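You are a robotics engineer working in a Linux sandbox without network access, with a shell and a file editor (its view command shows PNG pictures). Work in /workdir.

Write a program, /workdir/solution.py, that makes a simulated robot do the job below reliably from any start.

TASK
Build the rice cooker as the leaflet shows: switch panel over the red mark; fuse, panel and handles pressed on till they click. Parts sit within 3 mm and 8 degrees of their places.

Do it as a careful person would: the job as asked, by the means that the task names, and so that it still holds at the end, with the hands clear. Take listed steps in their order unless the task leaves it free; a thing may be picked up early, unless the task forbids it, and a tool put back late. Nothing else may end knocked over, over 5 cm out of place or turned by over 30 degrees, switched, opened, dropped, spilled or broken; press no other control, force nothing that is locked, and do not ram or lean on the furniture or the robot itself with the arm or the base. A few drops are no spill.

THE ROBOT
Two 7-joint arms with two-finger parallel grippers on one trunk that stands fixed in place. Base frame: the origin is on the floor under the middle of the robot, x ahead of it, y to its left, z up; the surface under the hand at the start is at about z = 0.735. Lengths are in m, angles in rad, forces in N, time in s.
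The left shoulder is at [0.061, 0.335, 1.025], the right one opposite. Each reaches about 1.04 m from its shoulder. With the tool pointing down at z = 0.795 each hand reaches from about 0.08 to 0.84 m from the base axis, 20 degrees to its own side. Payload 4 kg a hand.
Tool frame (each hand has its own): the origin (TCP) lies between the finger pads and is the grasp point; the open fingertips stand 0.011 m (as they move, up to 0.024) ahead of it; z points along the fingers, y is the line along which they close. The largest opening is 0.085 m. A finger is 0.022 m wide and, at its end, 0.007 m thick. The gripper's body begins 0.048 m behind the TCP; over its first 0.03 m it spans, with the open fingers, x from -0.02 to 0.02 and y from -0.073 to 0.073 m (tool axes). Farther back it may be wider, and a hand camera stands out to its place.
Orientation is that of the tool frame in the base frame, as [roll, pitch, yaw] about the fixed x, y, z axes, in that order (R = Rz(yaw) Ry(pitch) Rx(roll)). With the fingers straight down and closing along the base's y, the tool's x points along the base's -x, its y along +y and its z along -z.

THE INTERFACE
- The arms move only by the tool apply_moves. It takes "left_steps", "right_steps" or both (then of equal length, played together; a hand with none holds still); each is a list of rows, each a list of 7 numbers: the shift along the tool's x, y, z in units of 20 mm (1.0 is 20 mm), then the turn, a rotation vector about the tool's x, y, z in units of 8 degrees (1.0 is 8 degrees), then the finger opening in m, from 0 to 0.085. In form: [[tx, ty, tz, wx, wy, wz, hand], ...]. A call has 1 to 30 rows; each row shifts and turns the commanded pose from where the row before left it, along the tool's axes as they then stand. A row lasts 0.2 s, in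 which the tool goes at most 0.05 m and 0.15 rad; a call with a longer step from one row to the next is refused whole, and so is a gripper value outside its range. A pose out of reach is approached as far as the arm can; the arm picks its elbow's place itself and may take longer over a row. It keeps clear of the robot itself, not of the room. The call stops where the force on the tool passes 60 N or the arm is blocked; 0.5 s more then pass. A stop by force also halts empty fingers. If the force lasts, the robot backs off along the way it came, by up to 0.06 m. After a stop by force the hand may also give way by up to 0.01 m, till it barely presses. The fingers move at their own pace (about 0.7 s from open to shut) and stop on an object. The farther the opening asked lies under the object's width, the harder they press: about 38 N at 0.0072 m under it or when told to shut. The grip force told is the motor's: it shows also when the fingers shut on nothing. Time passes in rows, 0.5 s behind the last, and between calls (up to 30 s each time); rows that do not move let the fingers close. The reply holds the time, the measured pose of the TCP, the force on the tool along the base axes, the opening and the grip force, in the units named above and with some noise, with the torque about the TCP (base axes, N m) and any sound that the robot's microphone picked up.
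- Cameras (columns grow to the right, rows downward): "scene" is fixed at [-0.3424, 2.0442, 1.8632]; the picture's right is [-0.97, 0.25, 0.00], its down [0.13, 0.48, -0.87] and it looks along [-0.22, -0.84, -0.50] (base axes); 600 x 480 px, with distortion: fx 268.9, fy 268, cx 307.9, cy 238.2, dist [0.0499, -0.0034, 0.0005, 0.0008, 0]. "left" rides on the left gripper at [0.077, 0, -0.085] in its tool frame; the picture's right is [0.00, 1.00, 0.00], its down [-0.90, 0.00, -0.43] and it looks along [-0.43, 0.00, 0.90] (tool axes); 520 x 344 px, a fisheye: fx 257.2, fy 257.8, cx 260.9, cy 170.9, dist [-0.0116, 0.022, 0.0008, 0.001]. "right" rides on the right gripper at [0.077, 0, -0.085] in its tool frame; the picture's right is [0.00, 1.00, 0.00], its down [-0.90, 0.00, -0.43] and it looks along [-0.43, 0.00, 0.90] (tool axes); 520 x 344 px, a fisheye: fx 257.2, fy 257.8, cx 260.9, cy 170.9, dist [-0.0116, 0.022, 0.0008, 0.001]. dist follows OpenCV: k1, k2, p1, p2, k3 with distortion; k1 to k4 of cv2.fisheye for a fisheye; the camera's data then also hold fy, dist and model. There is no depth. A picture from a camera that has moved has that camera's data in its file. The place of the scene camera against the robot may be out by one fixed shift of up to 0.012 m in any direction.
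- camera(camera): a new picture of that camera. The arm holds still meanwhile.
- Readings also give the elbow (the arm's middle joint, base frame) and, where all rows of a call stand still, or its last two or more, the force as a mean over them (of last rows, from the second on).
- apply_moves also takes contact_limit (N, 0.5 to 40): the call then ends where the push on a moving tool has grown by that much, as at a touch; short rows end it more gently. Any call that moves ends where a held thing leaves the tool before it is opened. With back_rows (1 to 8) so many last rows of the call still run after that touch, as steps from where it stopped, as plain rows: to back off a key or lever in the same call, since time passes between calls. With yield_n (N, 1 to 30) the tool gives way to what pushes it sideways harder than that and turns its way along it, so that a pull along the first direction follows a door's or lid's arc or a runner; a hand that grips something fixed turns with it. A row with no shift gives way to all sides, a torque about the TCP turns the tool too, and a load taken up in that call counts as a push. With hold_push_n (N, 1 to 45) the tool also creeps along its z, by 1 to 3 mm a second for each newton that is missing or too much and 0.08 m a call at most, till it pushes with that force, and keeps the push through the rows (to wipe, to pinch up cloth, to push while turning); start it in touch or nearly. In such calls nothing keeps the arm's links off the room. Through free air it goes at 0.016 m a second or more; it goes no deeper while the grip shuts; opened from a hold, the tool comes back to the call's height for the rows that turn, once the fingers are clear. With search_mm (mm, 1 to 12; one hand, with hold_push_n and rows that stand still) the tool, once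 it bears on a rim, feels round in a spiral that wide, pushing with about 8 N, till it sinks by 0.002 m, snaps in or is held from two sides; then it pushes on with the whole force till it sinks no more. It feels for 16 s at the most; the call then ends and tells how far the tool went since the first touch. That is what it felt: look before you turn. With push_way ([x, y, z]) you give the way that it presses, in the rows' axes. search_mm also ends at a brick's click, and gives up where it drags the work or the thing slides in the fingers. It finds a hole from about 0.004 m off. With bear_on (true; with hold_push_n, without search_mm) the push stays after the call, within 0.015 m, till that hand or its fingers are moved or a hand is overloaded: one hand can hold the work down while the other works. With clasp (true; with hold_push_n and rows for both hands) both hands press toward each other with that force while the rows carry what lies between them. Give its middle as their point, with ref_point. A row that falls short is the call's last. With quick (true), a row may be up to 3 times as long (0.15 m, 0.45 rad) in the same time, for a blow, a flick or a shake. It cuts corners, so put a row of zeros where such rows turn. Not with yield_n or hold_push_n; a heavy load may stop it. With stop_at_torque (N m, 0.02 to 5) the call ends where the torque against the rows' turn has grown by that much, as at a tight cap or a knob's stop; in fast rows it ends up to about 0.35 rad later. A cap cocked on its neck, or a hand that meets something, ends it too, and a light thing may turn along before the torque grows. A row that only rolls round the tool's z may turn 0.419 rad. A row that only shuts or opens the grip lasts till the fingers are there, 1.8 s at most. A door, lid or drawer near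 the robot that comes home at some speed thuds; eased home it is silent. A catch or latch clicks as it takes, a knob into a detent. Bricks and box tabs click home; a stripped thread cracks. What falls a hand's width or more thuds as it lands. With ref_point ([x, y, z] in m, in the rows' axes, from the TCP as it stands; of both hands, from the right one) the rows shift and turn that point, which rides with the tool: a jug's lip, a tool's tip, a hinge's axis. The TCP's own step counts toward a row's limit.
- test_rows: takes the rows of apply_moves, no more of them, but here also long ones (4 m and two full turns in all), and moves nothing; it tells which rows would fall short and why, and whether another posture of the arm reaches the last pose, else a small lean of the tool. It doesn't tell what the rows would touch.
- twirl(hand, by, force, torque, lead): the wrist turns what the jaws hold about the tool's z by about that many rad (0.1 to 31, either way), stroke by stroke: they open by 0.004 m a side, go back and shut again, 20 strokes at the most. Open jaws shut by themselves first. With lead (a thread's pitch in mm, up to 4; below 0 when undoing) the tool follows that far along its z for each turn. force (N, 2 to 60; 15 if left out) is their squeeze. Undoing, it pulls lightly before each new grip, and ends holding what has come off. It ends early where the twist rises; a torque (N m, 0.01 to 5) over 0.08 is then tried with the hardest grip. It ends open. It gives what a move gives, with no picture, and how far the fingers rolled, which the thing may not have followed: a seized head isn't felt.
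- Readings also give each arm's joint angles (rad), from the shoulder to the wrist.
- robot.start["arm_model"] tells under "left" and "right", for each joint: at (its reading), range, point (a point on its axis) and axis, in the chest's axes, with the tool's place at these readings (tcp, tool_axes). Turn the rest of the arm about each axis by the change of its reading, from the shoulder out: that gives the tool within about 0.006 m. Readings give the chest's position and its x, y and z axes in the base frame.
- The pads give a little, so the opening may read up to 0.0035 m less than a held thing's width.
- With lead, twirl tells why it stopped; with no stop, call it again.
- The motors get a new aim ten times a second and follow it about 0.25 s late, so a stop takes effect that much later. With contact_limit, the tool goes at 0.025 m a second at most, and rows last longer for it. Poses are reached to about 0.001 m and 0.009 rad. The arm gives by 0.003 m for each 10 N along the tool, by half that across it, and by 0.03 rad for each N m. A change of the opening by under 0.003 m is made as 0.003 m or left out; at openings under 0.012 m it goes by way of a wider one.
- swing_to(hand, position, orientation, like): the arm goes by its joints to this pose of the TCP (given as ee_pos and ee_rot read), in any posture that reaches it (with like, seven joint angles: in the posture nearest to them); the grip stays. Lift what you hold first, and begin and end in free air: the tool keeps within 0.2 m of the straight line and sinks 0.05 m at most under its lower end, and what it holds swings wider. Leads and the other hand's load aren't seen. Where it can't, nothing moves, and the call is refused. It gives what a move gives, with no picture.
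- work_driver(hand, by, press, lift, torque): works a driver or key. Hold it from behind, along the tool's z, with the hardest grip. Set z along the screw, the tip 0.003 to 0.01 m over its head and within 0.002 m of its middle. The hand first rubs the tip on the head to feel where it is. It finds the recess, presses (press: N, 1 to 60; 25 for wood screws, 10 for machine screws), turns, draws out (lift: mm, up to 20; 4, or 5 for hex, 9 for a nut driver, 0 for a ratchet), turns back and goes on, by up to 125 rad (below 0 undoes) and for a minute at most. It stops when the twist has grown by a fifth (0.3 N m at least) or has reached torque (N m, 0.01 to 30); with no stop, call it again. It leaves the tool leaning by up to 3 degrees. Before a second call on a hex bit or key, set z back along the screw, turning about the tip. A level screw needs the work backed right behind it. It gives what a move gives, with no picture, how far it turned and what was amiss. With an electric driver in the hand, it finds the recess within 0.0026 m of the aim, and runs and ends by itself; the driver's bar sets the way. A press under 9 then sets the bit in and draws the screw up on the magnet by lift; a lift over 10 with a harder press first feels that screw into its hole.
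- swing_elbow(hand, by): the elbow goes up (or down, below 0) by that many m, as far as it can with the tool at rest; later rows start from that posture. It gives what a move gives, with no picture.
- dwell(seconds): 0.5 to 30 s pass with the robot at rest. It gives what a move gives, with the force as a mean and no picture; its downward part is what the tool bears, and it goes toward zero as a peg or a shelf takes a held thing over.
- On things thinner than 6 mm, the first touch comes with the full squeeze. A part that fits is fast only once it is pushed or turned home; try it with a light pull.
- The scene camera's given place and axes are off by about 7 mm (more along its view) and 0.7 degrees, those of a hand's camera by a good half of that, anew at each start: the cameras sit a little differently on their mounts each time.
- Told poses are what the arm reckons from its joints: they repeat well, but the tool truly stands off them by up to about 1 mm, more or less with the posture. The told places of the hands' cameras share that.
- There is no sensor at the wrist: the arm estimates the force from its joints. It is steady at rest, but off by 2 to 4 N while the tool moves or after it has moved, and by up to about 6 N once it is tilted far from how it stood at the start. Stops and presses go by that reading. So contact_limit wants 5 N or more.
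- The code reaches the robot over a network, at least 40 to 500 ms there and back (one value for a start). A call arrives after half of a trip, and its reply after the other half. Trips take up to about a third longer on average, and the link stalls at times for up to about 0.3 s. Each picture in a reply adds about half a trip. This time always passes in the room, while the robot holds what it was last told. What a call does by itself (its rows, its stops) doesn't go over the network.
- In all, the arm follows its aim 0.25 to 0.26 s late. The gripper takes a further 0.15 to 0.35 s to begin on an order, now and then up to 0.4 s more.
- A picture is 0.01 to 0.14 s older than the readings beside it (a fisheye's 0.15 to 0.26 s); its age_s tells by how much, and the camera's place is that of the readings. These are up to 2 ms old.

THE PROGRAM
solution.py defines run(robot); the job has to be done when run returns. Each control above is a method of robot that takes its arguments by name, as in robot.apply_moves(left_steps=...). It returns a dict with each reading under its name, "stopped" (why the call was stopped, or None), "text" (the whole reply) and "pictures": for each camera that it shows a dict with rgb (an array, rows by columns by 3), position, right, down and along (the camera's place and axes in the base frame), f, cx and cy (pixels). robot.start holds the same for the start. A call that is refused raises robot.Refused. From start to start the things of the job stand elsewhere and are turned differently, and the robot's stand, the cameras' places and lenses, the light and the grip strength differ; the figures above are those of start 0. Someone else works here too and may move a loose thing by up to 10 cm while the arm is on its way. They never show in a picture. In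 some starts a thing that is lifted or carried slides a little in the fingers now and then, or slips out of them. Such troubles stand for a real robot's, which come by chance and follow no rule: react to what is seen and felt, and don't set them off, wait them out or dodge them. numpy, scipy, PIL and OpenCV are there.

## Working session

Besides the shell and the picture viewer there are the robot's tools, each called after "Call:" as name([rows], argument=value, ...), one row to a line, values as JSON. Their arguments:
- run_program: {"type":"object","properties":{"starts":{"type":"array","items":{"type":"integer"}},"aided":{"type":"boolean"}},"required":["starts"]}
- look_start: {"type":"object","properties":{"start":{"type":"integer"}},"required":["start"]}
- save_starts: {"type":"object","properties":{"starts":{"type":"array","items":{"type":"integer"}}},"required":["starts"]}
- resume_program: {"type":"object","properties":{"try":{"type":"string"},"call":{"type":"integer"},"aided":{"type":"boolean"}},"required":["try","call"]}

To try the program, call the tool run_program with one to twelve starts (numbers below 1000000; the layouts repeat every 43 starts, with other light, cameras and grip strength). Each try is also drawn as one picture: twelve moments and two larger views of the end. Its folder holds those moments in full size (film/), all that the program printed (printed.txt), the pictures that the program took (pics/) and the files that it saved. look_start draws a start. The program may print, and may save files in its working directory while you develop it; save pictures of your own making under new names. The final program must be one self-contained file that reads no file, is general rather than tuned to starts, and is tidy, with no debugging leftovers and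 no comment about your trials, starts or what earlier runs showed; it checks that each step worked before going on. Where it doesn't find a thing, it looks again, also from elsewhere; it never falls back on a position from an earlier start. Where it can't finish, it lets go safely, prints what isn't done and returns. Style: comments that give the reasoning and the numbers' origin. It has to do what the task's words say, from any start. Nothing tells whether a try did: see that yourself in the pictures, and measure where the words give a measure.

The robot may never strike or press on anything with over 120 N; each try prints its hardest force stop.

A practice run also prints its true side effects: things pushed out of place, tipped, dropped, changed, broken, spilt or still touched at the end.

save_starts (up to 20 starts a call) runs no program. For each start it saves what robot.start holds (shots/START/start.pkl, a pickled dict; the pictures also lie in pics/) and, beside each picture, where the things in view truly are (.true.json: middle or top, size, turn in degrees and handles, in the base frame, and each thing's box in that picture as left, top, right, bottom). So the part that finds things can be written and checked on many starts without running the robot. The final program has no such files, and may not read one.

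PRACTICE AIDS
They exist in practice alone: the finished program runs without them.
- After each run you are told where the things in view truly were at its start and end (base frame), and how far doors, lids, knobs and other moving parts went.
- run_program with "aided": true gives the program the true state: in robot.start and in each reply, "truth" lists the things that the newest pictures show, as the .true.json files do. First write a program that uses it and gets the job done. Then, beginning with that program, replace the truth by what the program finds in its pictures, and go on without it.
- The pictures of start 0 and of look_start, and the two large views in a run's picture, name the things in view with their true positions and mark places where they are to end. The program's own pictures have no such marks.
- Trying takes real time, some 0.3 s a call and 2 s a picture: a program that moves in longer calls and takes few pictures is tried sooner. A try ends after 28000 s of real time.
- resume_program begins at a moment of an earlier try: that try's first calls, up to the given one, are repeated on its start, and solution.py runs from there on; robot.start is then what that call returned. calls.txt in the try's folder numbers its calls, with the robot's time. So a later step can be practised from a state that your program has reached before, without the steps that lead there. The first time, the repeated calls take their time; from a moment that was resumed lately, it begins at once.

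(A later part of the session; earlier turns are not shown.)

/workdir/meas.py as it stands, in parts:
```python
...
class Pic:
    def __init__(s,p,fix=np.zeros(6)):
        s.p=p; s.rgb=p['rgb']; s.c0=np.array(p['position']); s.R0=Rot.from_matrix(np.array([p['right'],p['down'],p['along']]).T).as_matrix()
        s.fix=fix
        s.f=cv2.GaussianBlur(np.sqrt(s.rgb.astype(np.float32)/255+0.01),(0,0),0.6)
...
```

View /workdir/v/a.png

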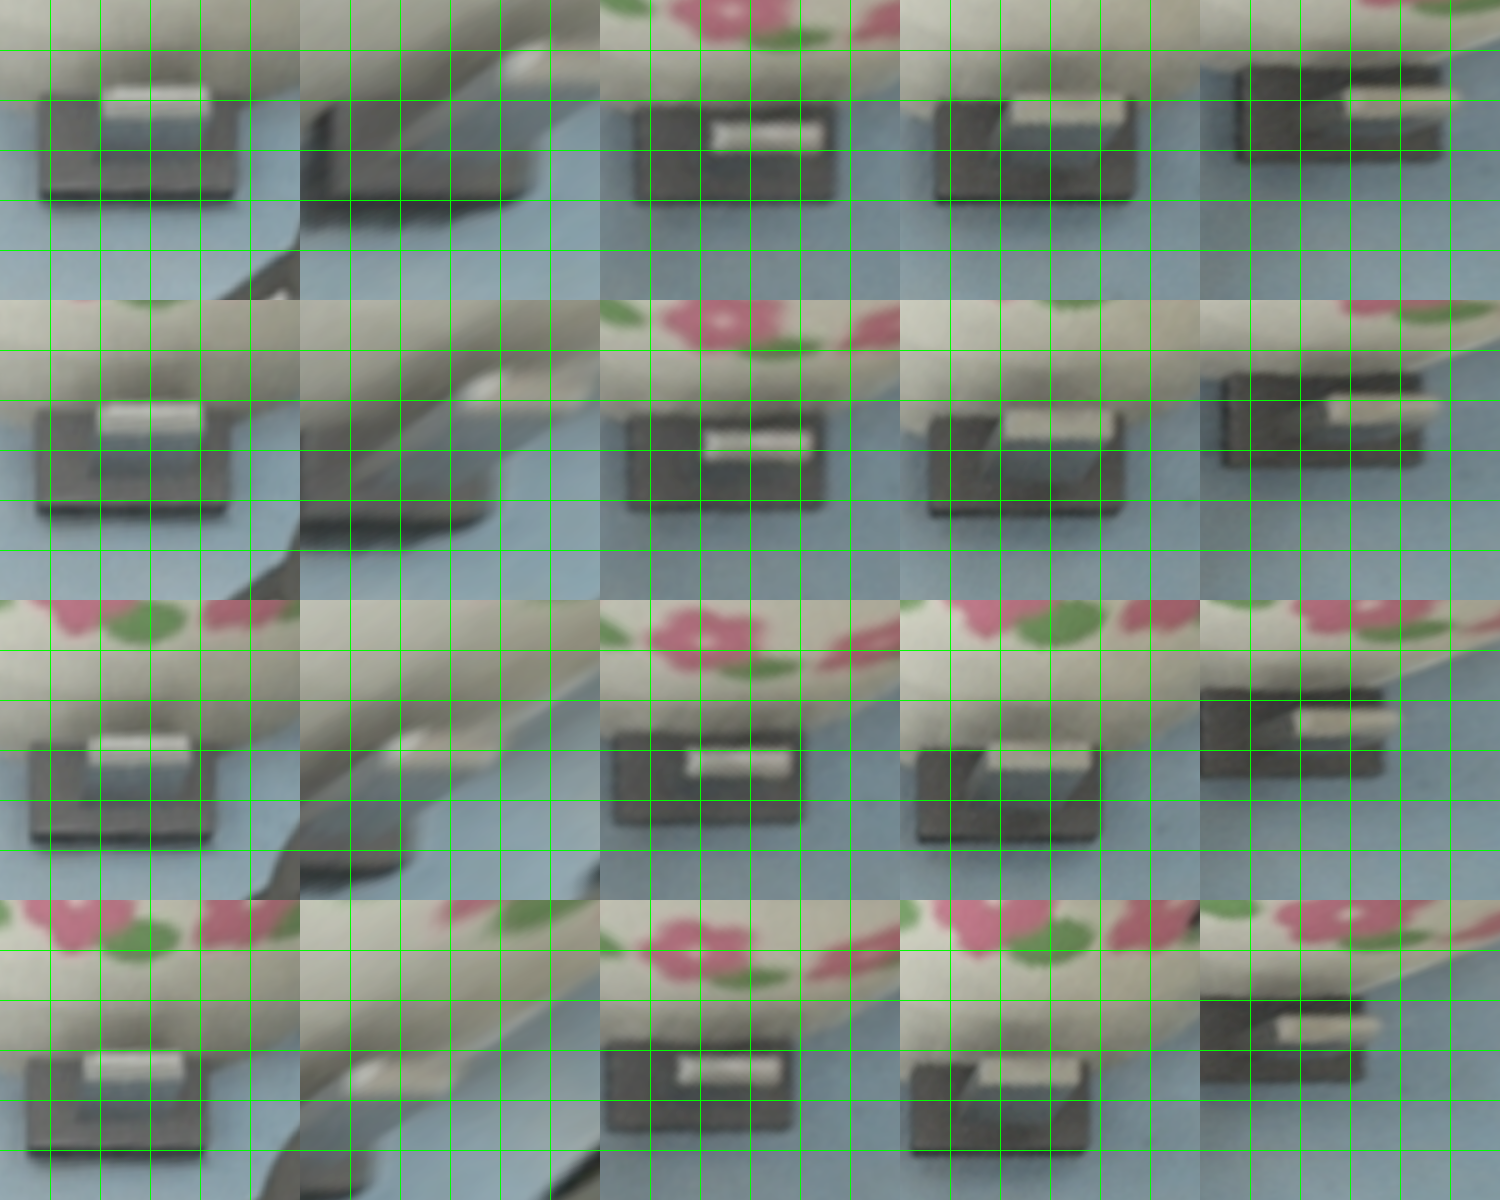

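View /workdir/v/b.png

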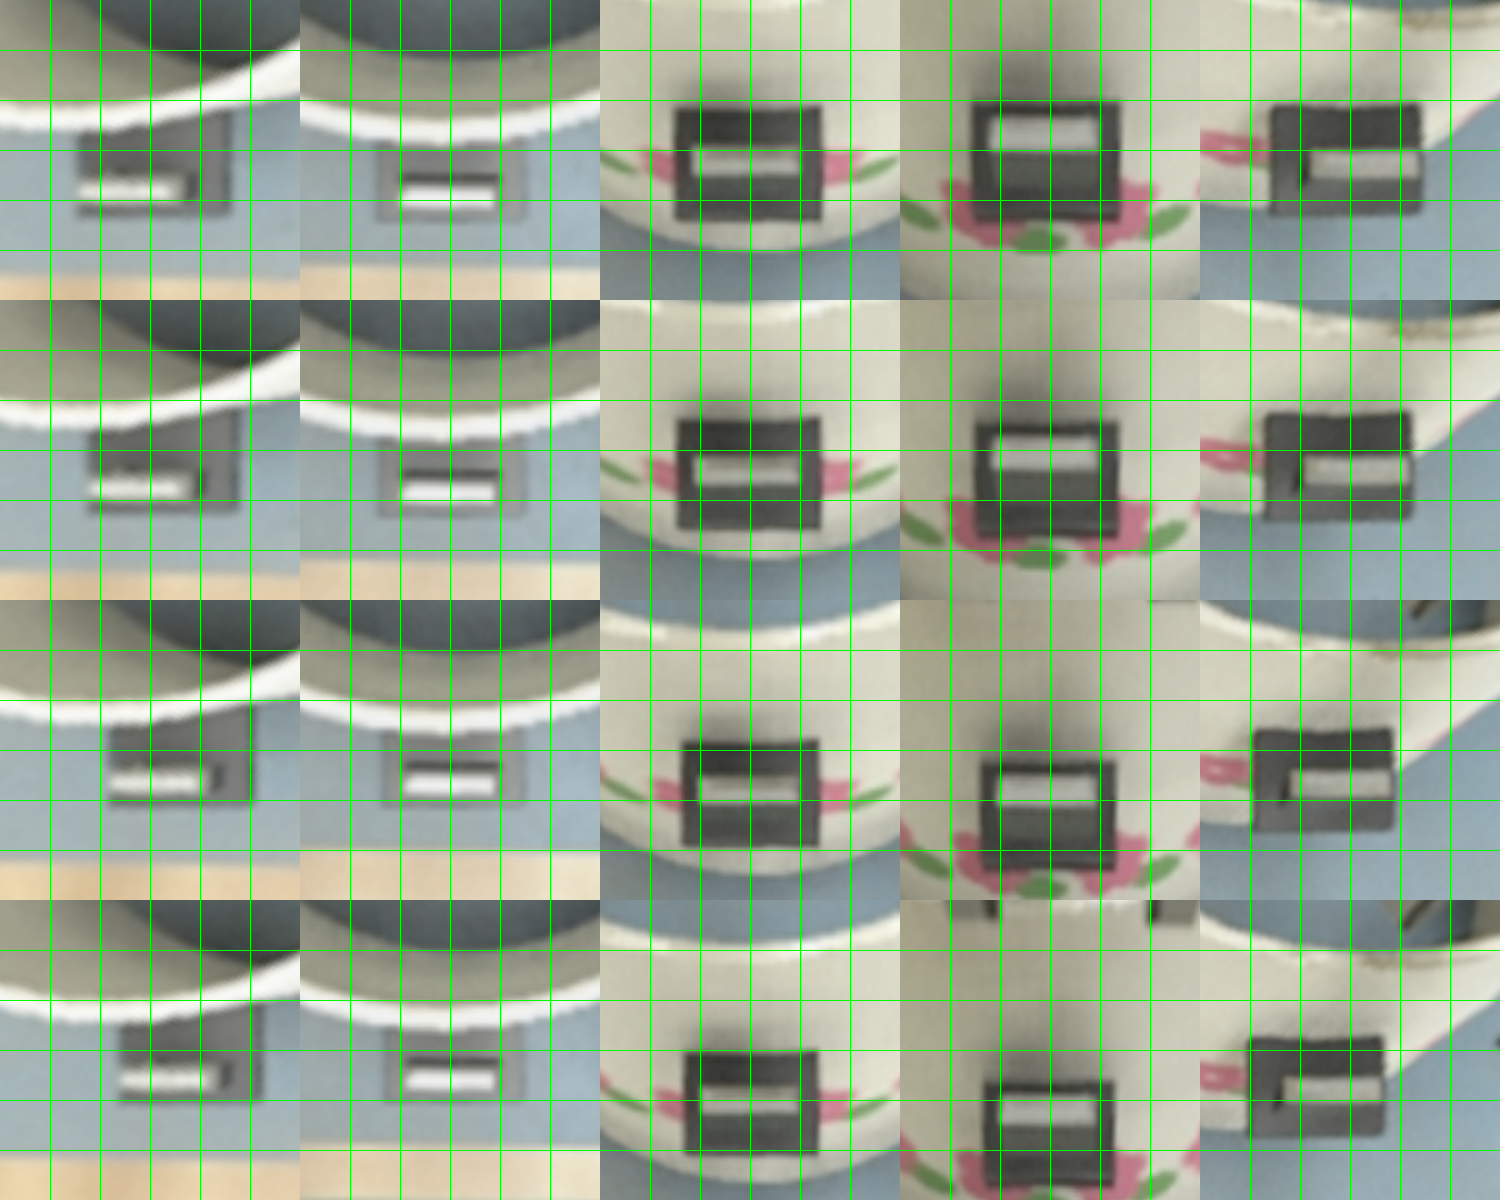

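```bash
mkdir -p /workdir/src; cd /workdir/src; cat > p0_head.py <<'E'
"""Build the rice cooker of the leaflet, part by part.

The program keeps a model of the bench: every part is a few boxes and tubes with a pose.
The hand cameras find the parts by their outlines and colours, and each pose is fitted
anew just before the part is gripped or something is put on it. A small planner chooses
hand, grip and way so that nothing is touched; a part that lies on its side, or that no
single grip can bring to its seat, is first stood on a free spot of the bench. Every part
is looked at in its seat before the next one is fetched.

Lengths are in metres (MM turns millimetres into them), poses are 4 x 4 matrices in the
robot's base frame.
"""
import itertools
from collections import namedtuple

import cv2
import numpy as np
from scipy.spatial.transform import Rotation

MM = 0.001
DEG = np.pi / 180
X, Y, Z = np.eye(3)
BENCH_Z = 0.735                       # the top of the bench, as the task gives it


class Trouble(Exception):
    """A step did not come off; the text says what was seen or felt."""


# ---------------------------------------------------------------- poses

def turn(vector):
    """The rotation matrix of a rotation vector."""
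    return cv2.Rodrigues(np.asarray(vector, float))[0]


def turn_vector(matrix):
    return Rotation.from_matrix(matrix).as_rotvec()


def frame(origin=(0, 0, 0), axes=np.eye(3)):
    pose = np.eye(4)
    pose[:3, :3], pose[:3, 3] = axes, origin
    return pose


def spin(angle):
    return frame(axes=turn(angle * Z))


def raised(pose, height):
    return frame(height * Z) @ pose


def inverse(pose):
    return frame(-pose[:3, :3].T @ pose[:3, 3], pose[:3, :3].T)


def carry(pose, points):
    """Points given in the pose's own axes, in the outer frame."""
    return points @ pose[:3, :3].T + pose[:3, 3]


def nudged(pose, step, axes, pivot):
    """The pose shifted by step[:3] and turned about the pivot by step[3:], both in these axes."""
    rotation = turn(axes @ step[3:])
    return frame(pivot - rotation @ pivot + axes @ step[:3], rotation) @ pose


def apart(a, b):
    """The distance and the angle between two poses."""
    cosine = (np.trace(a[:3, :3].T @ b[:3, :3]) - 1) / 2
    return np.linalg.norm(a[:3, 3] - b[:3, 3]), np.arccos(np.clip(cosine, -1, 1))


def unit(vectors):
    return vectors / (np.linalg.norm(vectors, axis=-1, keepdims=True) + 1e-12)


def polar(radius, degrees):
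    return radius * np.cos(degrees * DEG), radius * np.sin(degrees * DEG)

E
cat > p1_shapes.py <<'E'

# ---------------------------------------------------------------- shapes (built from millimetres)
# An edge sample is a row of seven numbers: a point, the tangent there, and a polarity:
# +1 where the inside of the outline is the brighter side, -1 the darker, 0 if it varies.

def line(start, end, polarity=0):
    start, end = np.array(start) * MM, np.array(end) * MM
    count = int(np.clip(np.linalg.norm(end - start) / (2 * MM), 3, 16))
    share = (np.arange(count)[:, None] + 1) / (count + 1)
    return np.c_[start + share * (end - start), np.tile([*unit(end - start), polarity], (count, 1))]


def circle(radius, z, at=(0, 0), polarity=0):
    count = int(np.clip(3 * radius, 12, 90))
    angle = np.arange(count) * 2 * np.pi / count
    cos, sin, one = np.cos(angle), np.sin(angle), np.ones(count)
    return np.c_[np.c_[at[0] + radius * cos, at[1] + radius * sin, z * one] * MM,
                 -sin, cos, 0 * one, polarity * one]


def rectangle(xs, ys, z, polarity=0):
    corners = [(xs[0], ys[0], z), (xs[1], ys[0], z), (xs[1], ys[1], z), (xs[0], ys[1], z)]
    return np.vstack([line(corners[i - 1], corners[i], polarity) for i in range(4)])


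def slab(low, high, eye, rays):
    """Where rays enter and leave the space between two values of each coordinate."""
    rays = np.where(np.abs(rays) < 1e-9, 1e-9, rays)
    first, second = (low - eye) / rays, (high - eye) / rays
    return np.minimum(first, second), np.maximum(first, second)


SKIN = 0.3 * MM     # rays meet a solid this far under its surface, so it does not hide its own edges


class Box:
    def __init__(self, xs, ys, zs):
        self.spans = [sorted(xs), sorted(ys), sorted(zs)]
        self.low, self.high = np.array(self.spans).T * MM

    def distance(self, points):
        out = np.maximum(self.low - points, points - self.high)
        return np.linalg.norm(np.maximum(out, 0), axis=1) + np.minimum(out.max(1), 0)

    def hit(self, eye, rays):
        """How far each ray goes before it meets the solid."""
        enter, leave = slab(self.low + SKIN, self.high - SKIN, eye, rays)
        enter, leave = enter.max(1), leave.min(1)
        return np.where((enter < leave) & (leave > 0), enter, np.inf)

    def edges(self):
        xs, ys, zs = self.spans
        return np.vstack([rectangle(xs, ys, z) for z in zs]
                         + [line((x, y, zs[0]), (x, y, zs[1])) for x in xs for y in ys])


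class Tube:
    """An upright cylinder, with a bore or without."""

    def __init__(self, radius, zs, bore=0, at=(0, 0)):
        self.sizes = radius, zs, at
        self.radius, self.bore, self.at = radius * MM, bore * MM, np.array(at) * MM
        self.low = np.r_[self.at - self.radius, zs[0] * MM]
        self.high = np.r_[self.at + self.radius, zs[1] * MM]

    def distance(self, points):
        radius = np.linalg.norm(points[:, :2] - self.at, axis=1)
        across = np.maximum(radius - self.radius, self.bore - radius if self.bore else -1)
        along = np.maximum(self.low[2] - points[:, 2], points[:, 2] - self.high[2])
        return (np.hypot(np.maximum(across, 0), np.maximum(along, 0))
                + np.minimum(np.maximum(across, along), 0))

    def _within(self, radius, eye, rays):
        offset = eye[:2] - self.at
        square = (rays[:, :2] ** 2).sum(1) + 1e-12
        middle = -rays[:, :2] @ offset / square
        rest = middle ** 2 - (offset @ offset - radius ** 2) / square
        half = np.where(rest > 0, np.sqrt(np.abs(rest)), -np.inf)
        return middle - half, middle + half

    def hit(self, eye, rays):
        enter, leave = slab(self.low[2] + SKIN, self.high[2] - SKIN, eye[2], rays[:, 2])
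        near, far = self._within(self.radius - SKIN, eye, rays)
        enter, leave = np.maximum(enter, near), np.minimum(leave, far)
        if self.bore:
            near, far = self._within(self.bore + SKIN, eye, rays)
            enter = np.where((near < enter) & (enter < far), far, enter)
        return np.where((enter < leave) & (leave > 0), enter, np.inf)

    def edges(self):
        radius, zs, at = self.sizes
        return np.vstack([circle(radius, z, at) for z in zs])

    def flanks(self, eye):
        """The two straight lines of its outline, seen from the eye."""
        radius, zs, at = self.sizes
        offset = eye[:2] - self.at
        heading = np.arctan2(offset[1], offset[0])
        spread = np.arccos(min(1, self.radius / np.linalg.norm(offset)))
        feet = [np.add(at, polar(radius, (heading + side * spread) / DEG)) for side in (-1, 1)]
        return np.vstack([line((*foot, zs[0]), (*foot, zs[1])) for foot in feet])


class Kind:
    """A sort of part, upright, with the origin in the middle of its underside.

    solids:  what the hand must keep clear of, and what hides other things
    edges:   what the cameras see of it; flanked are the tubes whose sides show as well
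    alike:   the turns that leave it the same; a round part has them in steps of 15 degrees
    pinches: where the fingers may close: (x, y, direction in degrees, width), in mm
    bite:    how far under its top the fingertips may reach, in mm
    spare:   how much wider than the part the fingers come down, in mm
    """

    def __init__(self, name, solids, edges, colour, folds, pinches=(), bite=0, spare=12,
                 flanked=(), flips=False):
        self.name, self.solids, self.colour, self.flanked = name, solids, colour, flanked
        self.edges = np.vstack(edges)
        self.low = np.min([solid.low for solid in solids], axis=0)
        self.high = np.max([solid.high for solid in solids], axis=0)
        self.middle = np.r_[0, 0, self.high[2] / 2]
        self.folds, self.round = folds, folds == ROUND
        self.alike = [spin(2 * np.pi * i / folds) for i in range(folds)]
        if flips:
            over = frame(2 * self.middle, turn(np.pi * X))
            self.alike += [pose @ over for pose in self.alike]
        self.pinches, self.bite, self.spare = pinches, bite * MM, spare * MM
        self.skin = np.vstack([solid.edges()[::2, :3] for solid in solids])
        self.reach = np.linalg.norm(self.skin - self.middle, axis=1).max()


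ROUND = 24
HEADINGS = range(0, 360, 15)
PIN_CIRCLE = [polar(42, angle) for angle in (90, 210, 330)]
SOCKET = polar(44, 30)
THERMOSTAT = polar(44, 150)
FRONT_BLADE, FRONT_LEDGE = 90.5, 7      # radius of the blade, height of the ledge under it
SIDE_BLADE, SIDE_LEDGE = 95.5, 68


def across(width):
    """Pinches through the axis of a round part."""
    return [(0, 0, angle, width) for angle in HEADINGS if angle < 180]


def on_wall(inner, outer):
    """Pinches with one finger on either side of a ring."""
    return [(*polar((inner + outer) / 2, angle), angle, outer - inner) for angle in HEADINGS]


def block(name, length, width, height, colour, bite, **more):
    box = Box((-length / 2, length / 2), (-width / 2, width / 2), (0, height))
    return Kind(name, [box], [box.edges()], colour, 2, [(0, 0, 0, length), (0, 0, 90, width)],
                bite, **more)


# All sizes were triangulated from close pictures of the parts.
# The base's red mark, the shell's front ledge and the switch arm's bar point along -y.
BASE = Kind(
    "base",
    [Tube(81, (0, 8)), Tube(81, (8, 16), 72), Tube(76.5, (16, 26), 72), Tube(4.8, (8, 26)),
     Tube(8, (8, 18.7), at=THERMOSTAT), *[Tube(3, (8, 18), at=pin) for pin in PIN_CIRCLE],
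     Box((SOCKET[0] - 16.2, SOCKET[0] + 16.2), (SOCKET[1] - 9.2, SOCKET[1] + 9.2), (8, 14)),
     Box((-9.5, -5.5), (-62, -50), (8, 18)), Box((5.5, 9.5), (-62, -50), (8, 18))],
    [circle(72, 26, polarity=-1), circle(72, 8, polarity=1), circle(81, 16),
     circle(3.6, 26, polarity=1), circle(8, 18.7, THERMOSTAT, 1),
     *[circle(2.2, 18, pin, 1) for pin in PIN_CIRCLE],
     rectangle((SOCKET[0] - 16.2, SOCKET[0] + 16.2), (SOCKET[1] - 9.2, SOCKET[1] + 9.2), 14, 1)],
    "dark", 1)
POST_TUBE = Tube(7.6, (0, 22), 3.3)
POST = Kind("ceramic post", [POST_TUBE], [POST_TUBE.edges(), circle(3.4, 20.7)], "pale", ROUND,
            across(15.2), bite=15, flanked=[POST_TUBE], flips=True)
FUSE = block("thermal fuse", 26, 12, 16, "orange", bite=8, flips=True)
LEVER = Kind(
    "switch arm", [Tube(11, (0, 8), 5.5), Box((-4.5, 4.5), (-67, -9), (0, 8))],
    [circle(11, 8), circle(6.3, 8, polarity=-1), line((-4.5, -12, 8), (-4.5, -67, 8)),
     line((4.5, -67, 8), (4.5, -12, 8)), line((-4.5, -67, 8), (4.5, -67, 8))],
    "pale", 1, [(0, -28, 0, 9)], bite=6)
SPRING_TUBE = Tube(8.2, (0, 12), 6)
SPRING = Kind("sensor spring", [SPRING_TUBE], [circle(8.2, 11), circle(8.2, 1), circle(6, 11)],
              "gold", ROUND, across(16.4), bite=9, flanked=[SPRING_TUBE], flips=True)
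# A flat pad, 22 mm wide, meets the plate's bore 8.3 mm from its middle.
PLATE = Kind(
    "heating plate", [Tube(60, (9, 19), 13.8), *[Tube(3, (0, 9), at=pin) for pin in PIN_CIRCLE]],
    [circle(60, 19), circle(14.4, 19), *[circle(4.2, 19, pin) for pin in PIN_CIRCLE]],
    "pale", 3, on_wall(8.3, 60), bite=9, spare=8)
SENSOR_TUBE = Tube(12.4, (0, 16))
SENSOR = Kind("pot sensor", [SENSOR_TUBE], [SENSOR_TUBE.edges(), circle(3.8, 16)], "pale", ROUND,
              across(24.8), bite=7, flanked=[SENSOR_TUBE])
SHELL_TUBE = Tube(81, (0, 100), 77.5)
SHELL = Kind(
    "shell",
    [SHELL_TUBE, Box((-20, 20), (-99, -80), (FRONT_LEDGE - 3, FRONT_LEDGE)),
     Box((-10, 10), (-FRONT_BLADE - 2, -FRONT_BLADE + 2), (FRONT_LEDGE, FRONT_LEDGE + 12)),
     *[Box((80 * s, 101.5 * s), (-15, 15), (SIDE_LEDGE - 3, SIDE_LEDGE)) for s in (-1, 1)],
     *[Box((SIDE_BLADE * s - 2, SIDE_BLADE * s + 2), (-10, 10), (SIDE_LEDGE, SIDE_LEDGE + 10))
       for s in (-1, 1)]],
    [circle(81, 100, polarity=1), circle(77.5, 100, polarity=-1), circle(81, 0), circle(77.5, 0),
     rectangle((-20, 20), (-99, -80), FRONT_LEDGE, -1),
     rectangle((80, 101.5), (-15, 15), SIDE_LEDGE, -1),
     rectangle((-101.5, -80), (-15, 15), SIDE_LEDGE, -1)],
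    "pale", 1, on_wall(77, 81), bite=20, spare=20, flanked=[SHELL_TUBE])
PANEL = block("switch panel", 46, 16, 56, "red", bite=20)
HANDLE = block("side handle", 46, 22, 17, "dark", bite=11)
POT_TUBE = Tube(72, (0, 89), 68.5)
POT = Kind(
    "inner pot", [POT_TUBE, Tube(77, (86, 89), 68.5), Tube(72, (0, 3))],
    [circle(77, 89, polarity=1), circle(68.5, 89, polarity=-1), circle(72, 0), circle(68.5, 3)],
    "pale", ROUND, on_wall(67.6, 77), bite=10, spare=16, flanked=[POT_TUBE])
KNOB_TUBE = Tube(15, (31, 42))
LID = Kind(
    "lid", [Tube(66, (0, 8)), Tube(78, (8, 11)), Tube(55, (11, 17)), Tube(30, (17, 22)),
            Tube(7, (22, 31)), KNOB_TUBE],
    [circle(77.7, 11), circle(15, 41.5)], "pale", ROUND, across(30), bite=12, spare=16,
    flanked=[KNOB_TUBE])

COUNTS = {SHELL: 1, POT: 1, BASE: 1, LID: 1, PLATE: 1,
          PANEL: 1, FUSE: 1, LEVER: 1, HANDLE: 2, SENSOR: 1, SPRING: 1, POST: 3}
LARGE = [SHELL, POT, BASE, LID, PLATE]


class Thing:
    def __init__(self, kind, pose):
        self.kind, self.pose = kind, pose
        self.host = None              # what it sits on, once it is fitted

    @property
    def middle(self):
        return carry(self.pose, self.kind.middle)

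    def distance(self, points):
        local = carry(inverse(self.pose), points)
        return np.min([solid.distance(local) for solid in self.kind.solids], axis=0)

    def hit(self, eye, rays):
        eye, rays = carry(inverse(self.pose), eye), rays @ self.pose[:3, :3]
        return np.min([solid.hit(eye, rays) for solid in self.kind.solids], axis=0)


def resting(kind, x, y, heading, rest=np.eye(3)):
    """The pose of a part that rests on the bench with its middle over x, y."""
    axes = turn(heading * Z) @ rest
    middle = axes @ kind.middle
    return frame((x - middle[0], y - middle[1], BENCH_Z - (kind.skin @ axes[2]).min()), axes)


# ---------------------------------------------------------------- the gripper

CAMERA = np.array([0.077, 0, -0.085])         # in the tool frame, as the task gives them
CAMERA_AXES = np.array([[0, 1, 0], [-0.9026, 0, -0.4305], [-0.4305, 0, 0.9026]]).T
WRIST = 0.31                                  # from the tool point back to the wrist's middle
PAD = 11 * MM                                 # half a finger's width


def tip_ahead(opening):
    """How far the fingertips stand ahead of the tool point: they swing on 57.5 mm links,
    from 11 mm when open to 24 mm when shut."""
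    return np.sqrt(0.0575 ** 2 - (opening / 2 - 0.0055) ** 2) - 0.033


def hand_balls(opening):
    """Balls (x, y, z, radius) that cover the hand, measured in pictures of one hand by the other.
    The fingers are bare points; all the rest is made some 4 mm too large."""
    half, tip = opening / 2 / MM, tip_ahead(opening) / MM
    balls = [(x, side * (half + y), tip - back, 0)
             for side in (-1, 1) for x in (-11, -4, 4, 11)
             for back, thick in ((0, 7), (5, 9), (11, 11), (18, 13), (26, 14), (36, 15))
             for y in (0, thick)]
    for side, x in itertools.product((-1, 1), (-9, 9)):
        balls += [(x, side * (half + y), tip - 50, 12) for y in (8, 24)]
        balls += [(x, side * y, z, 14) for y, z in ((half / 2 + 42, -58), (60, -80), (30, -60))]
    balls += [(x, y, -60, 13) for x in (-9, 9) for y in (-12, 12)]
    balls += [(0, 0, -85, 30), (-43, -10, -92, 18), (-43, 10, -92, 18), (-43, 0, -108, 22),
              (82, 0, -98, 27), (55, 0, -115, 18), (60, -25, -148, 29), (60, 25, -148, 29)]
    balls += [(0, 0, z, 44) for z in (-125, -160, -195)]
    balls += [(0, 0, z, 56) for z in (-235, -275, -310)]
    return np.array(balls) * MM


def hand_screens(opening):
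    """Boxes that hide from the hand's camera what the fingers and their links hide."""
    half, tip = opening / 2 / MM, tip_ahead(opening) / MM
    boxes = [Box((-21, 21), (-78, 78), (-100, tip - 52))]
    for side in (-1, 1):
        boxes += [Box((-12.5, 12.5), (side * half, side * (half + 15)), (tip - 40, tip + 1.5)),
                  Box((-21, 21), (side * (half - 3), side * (half + 36)), (-60, tip - 36))]
    return boxes

E
cat > p2_vision.py <<'E'

# ---------------------------------------------------------------- pictures

def sample(image, pixels, mode=cv2.INTER_LINEAR):
    return cv2.remap(image, pixels.astype(np.float32), None, mode, borderMode=cv2.BORDER_REPLICATE)


class Eye:
    """What is learnt about one hand's camera: how it really sits, and its colour cast."""

    def __init__(self):
        self.error = np.zeros(6)      # shift and turn, in the camera's own axes
        self.gain = np.ones(3)


class Shot:
    """One fisheye picture of a hand camera."""

    def __init__(self, picture, eye, opening):
        self.eye, self.rgb, self.lens = eye, picture["rgb"], picture["dist"]
        self.focal = np.array([picture["f"], picture["fy"]])
        self.centre = np.array([picture["cx"], picture["cy"]])
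        axes = np.array([picture["right"], picture["down"], picture["along"]]).T
        self.told = frame(picture["position"], Rotation.from_matrix(axes).as_matrix())
        self.tool = self.told @ inverse(frame(CAMERA, CAMERA_AXES))
        self.screens = hand_screens(opening)

    @property
    def pose(self):
        return self.told @ frame(self.eye.error[:3], turn(self.eye.error[3:]))

    @property
    def place(self):
        return self.pose[:3, 3]

    def tones(self):
        """The square root evens out the contrast of edges in light and in shadow."""
        return cv2.GaussianBlur(np.sqrt(self.rgb.astype(np.float32) / 255 + 0.01), (0, 0), 0.6)

    def _stretch(self, angle):
        return 1 + sum(k * angle ** (2 * i + 2) for i, k in enumerate(self.lens))

    def project(self, points):
        local = carry(inverse(self.pose), points)
        off_axis = np.hypot(local[..., 0], local[..., 1]) + 1e-12
        angle = np.minimum(np.arctan2(off_axis, local[..., 2]), 1.6)
        return self.centre + self.focal * local[..., :2] * (angle * self._stretch(angle) / off_axis)[..., None]

    def rays(self, pixels):
        flat = (pixels - self.centre) / self.focal
        angle = stretched = np.linalg.norm(flat, axis=-1)
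        for _ in range(4):
            angle = stretched / self._stretch(angle)
        local = np.concatenate([unit(flat) * np.sin(angle)[..., None], np.cos(angle)[..., None]], -1)
        return local @ self.pose[:3, :3].T

    def covers(self, pixels):
        """The picture's corners are black from 1.05 focal lengths on."""
        size = np.array(self.rgb.shape[1::-1])
        return (np.all((pixels > 4) & (pixels < size - 5), axis=-1)
                & (np.linalg.norm((pixels - self.centre) / self.focal, axis=-1) < 1.02))

    def free_run(self, rays, things):
        """How far the rays go before they meet the hand or one of the things."""
        eye, local = carry(inverse(self.tool), self.place), rays @ self.tool[:3, :3]
        return np.min([box.hit(eye, local) for box in self.screens]
                      + [thing.hit(self.place, rays) for thing in things], axis=0)

    def shows(self, points, things):
        length = np.linalg.norm(points - self.place, axis=1)
        return (self.covers(self.project(points))
                & (self.free_run(unit(points - self.place), things) > length - 0.5 * MM))

    def edges_of(self, thing, others):
        """The thing's edge samples that should be in sight, in its own frame."""
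        eye = carry(inverse(thing.pose), self.place)
        edges = np.vstack([thing.kind.edges] + [tube.flanks(eye) for tube in thing.kind.flanked])
        return edges[self.shows(carry(thing.pose, edges[:, :3]), [thing, *others])]

    def outline(self, pose, edges):
        """Pixels of the edge samples, and their normals (inward) in the picture."""
        pixels = self.project(carry(pose, edges[:, :3]))
        along = unit(self.project(carry(pose, edges[:, :3] + 0.1 * MM * edges[:, 3:6])) - pixels)
        return pixels, np.c_[along[:, 1], -along[:, 0]]

    def colour_at(self, points):
        return sample(self.rgb, self.project(points)[None])[0] * self.eye.gain


# ---------------------------------------------------------------- fitting a part's pose to its edges

FAINT = 0.025       # a step in tone over one pixel that stands clear of the cameras' grain

Fit = namedtuple("Fit", "share count")    # the share of the visible edge samples that were found


def edge_strength(steps, polarity):
    """The strength of steps in tone (last axis: colours), nil where they go the wrong way."""
    wrong = polarity * steps.sum(-1) < 0
    return np.where(wrong, 0, np.linalg.norm(steps, axis=-1))


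def snap(tones, pixels, normals, polarity, reach):
    """The strongest edge within reach of each pixel along its normal: offset and strength."""
    offsets = np.arange(-reach - 0.75, reach + 0.76, 0.25)
    path = pixels[:, None] + offsets[:, None] * normals[:, None]
    sideways = 0.7 * normals[:, None, ::-1] * (1, -1)
    profile = sum(sample(tones, path + k * sideways, cv2.INTER_CUBIC) for k in (-1, 0, 1)) / 3
    strength = edge_strength(profile[:, 4:] - profile[:, :-4], polarity[:, None])
    before, at, after = strength[:, :-2], strength[:, 1:-1], strength[:, 2:]
    offsets = offsets[3:-3]
    # Only true peaks count, and of two alike the nearer one.
    rank = np.where((at >= before) & (at > after), at, 0) * np.exp(-0.5 * (offsets / reach) ** 2)
    best = np.arange(len(pixels)), rank.argmax(1)
    bend = before[best] - 2 * at[best] + after[best] - 1e-9
    shift = np.clip(0.5 * (before[best] - after[best]) / bend, -1, 1)
    return offsets[best[1]] + 0.25 * shift, np.where(rank[best] > 0, at[best], 0)


def sweep(thing, shots, others, spans, axes=np.eye(3)):
    """Move the thing to the best of a grid of poses. spans: {degree of freedom: values}."""
    steps = np.zeros((np.prod([len(values) for values in spans.values()]), 6))
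    steps[:, list(spans)] = list(itertools.product(*spans.values()))
    score, count = np.zeros(len(steps)), np.zeros(len(steps))
    turns, group = np.unique(steps[:, 3:], axis=0, return_inverse=True)
    for shot in shots:
        tones = cv2.GaussianBlur(shot.tones(), (0, 0), 0.7)
        slopes = [cv2.Sobel(tones, -1, 1 - i, i, scale=1 / 8) for i in range(2)]
        for index, rotation in enumerate(turns):
            turned = Thing(thing.kind, nudged(thing.pose, np.r_[0, 0, 0, rotation], axes, thing.middle))
            edges = shot.edges_of(turned, others)
            if len(edges) == 0:
                continue
            members = group.ravel() == index
            _, normals = shot.outline(turned.pose, edges)
            pixels = shot.project(carry(turned.pose, edges[:, :3]) + (steps[members, :3] @ axes.T)[:, None])
            slope = sum(sample(slopes[i], pixels) * normals[:, i, None] for i in range(2))
            strength = edge_strength(slope, edges[:, 6])
            score[members] += (strength / (strength + FAINT)).sum(1)
            count[members] += len(edges)
    thing.pose = nudged(thing.pose, steps[np.argmax(score / (count + 10))], axes, thing.middle)


def refine(thing, shots, others, doubt, axes=np.eye(3), mount=None, reaches=(3, 2, 1.5, 1.5)):
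    """Least-squares fit of the thing's pose to the edges near its outline.

    doubt: how far off each of the six degrees of freedom (in these axes) may be; 0 holds it.
    With mount, the same for the camera's mount, that is fitted along with it."""
    start, pivot, eye = thing.pose, thing.middle, shots[0].eye
    first_error = eye.error.copy()
    scale = np.r_[doubt, np.zeros(6) if mount is None else mount]
    free = np.flatnonzero(scale)
    all_tones = [shot.tones() for shot in shots]

    def adopt(values):
        step = np.zeros(12)
        step[free] = values * scale[free]
        thing.pose, eye.error = nudged(start, step[:6], axes, pivot), first_error + step[6:]

    def misses():
        return np.concatenate([((shot.project(carry(thing.pose, points)) - found) * normals).sum(1)
                               for shot, points, found, normals, _ in matches])

    values = np.zeros(len(free))
    for reach in reaches:
        matches = []
        for shot, tones in zip(shots, all_tones):
            edges = shot.edges_of(thing, others)
            if len(edges):
                pixels, normals = shot.outline(thing.pose, edges)
                offset, strength = snap(tones, pixels, normals, edges[:, 6], reach)
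                matches.append((shot, edges[:, :3], pixels + offset[:, None] * normals, normals, strength))
        if not matches:
            return Fit(0, 0)
        strength = np.concatenate([match[4] for match in matches])
        miss, slopes = misses(), []
        for probe in np.eye(len(free)) * 1e-3:
            adopt(values + probe)
            slopes.append((misses() - miss) / 1e-3)
        slopes, change = np.reshape(slopes, (len(free), len(miss))).T, np.zeros(len(free))
        for _ in range(5):
            # Neighbouring samples err together, so each counts as good to one pixel only.
            weight = strength ** 2 / (strength ** 2 + (2 * FAINT) ** 2)
            weight = weight / (1 + ((miss + slopes @ change) / (reach / 3)) ** 2)
            change = -np.linalg.solve(slopes.T * weight @ slopes + np.eye(len(free)),
                                      slopes.T @ (weight * miss) + values)
        values = values + change
        adopt(values)
    return Fit(np.mean((np.abs(misses()) < 0.8) & (strength > FAINT)), len(strength))


def settle(thing, shots, others, shift=6 * MM, swing=6 * DEG):
    """Fit a thing that rests on something level and is within shift and swing of its pose."""
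    kind = thing.kind
    upright_round = kind.round and abs(thing.pose[2, 2]) > 0.9
    slides = np.linspace(-shift, shift, 2 * int(np.ceil(shift / (1.2 * MM))) + 1)
    swings = np.linspace(-swing, swing, 2 * int(np.ceil(swing * kind.reach / (2.5 * MM))) + 1)
    sweep(thing, shots, others, {0: slides, 1: slides, 5: [0] if upright_round else swings})
    return refine(thing, shots, others, (3 * MM, 3 * MM, 0, 0, 0, 0 if upright_round else 5 * DEG))

E
```

```text
(no output)
```

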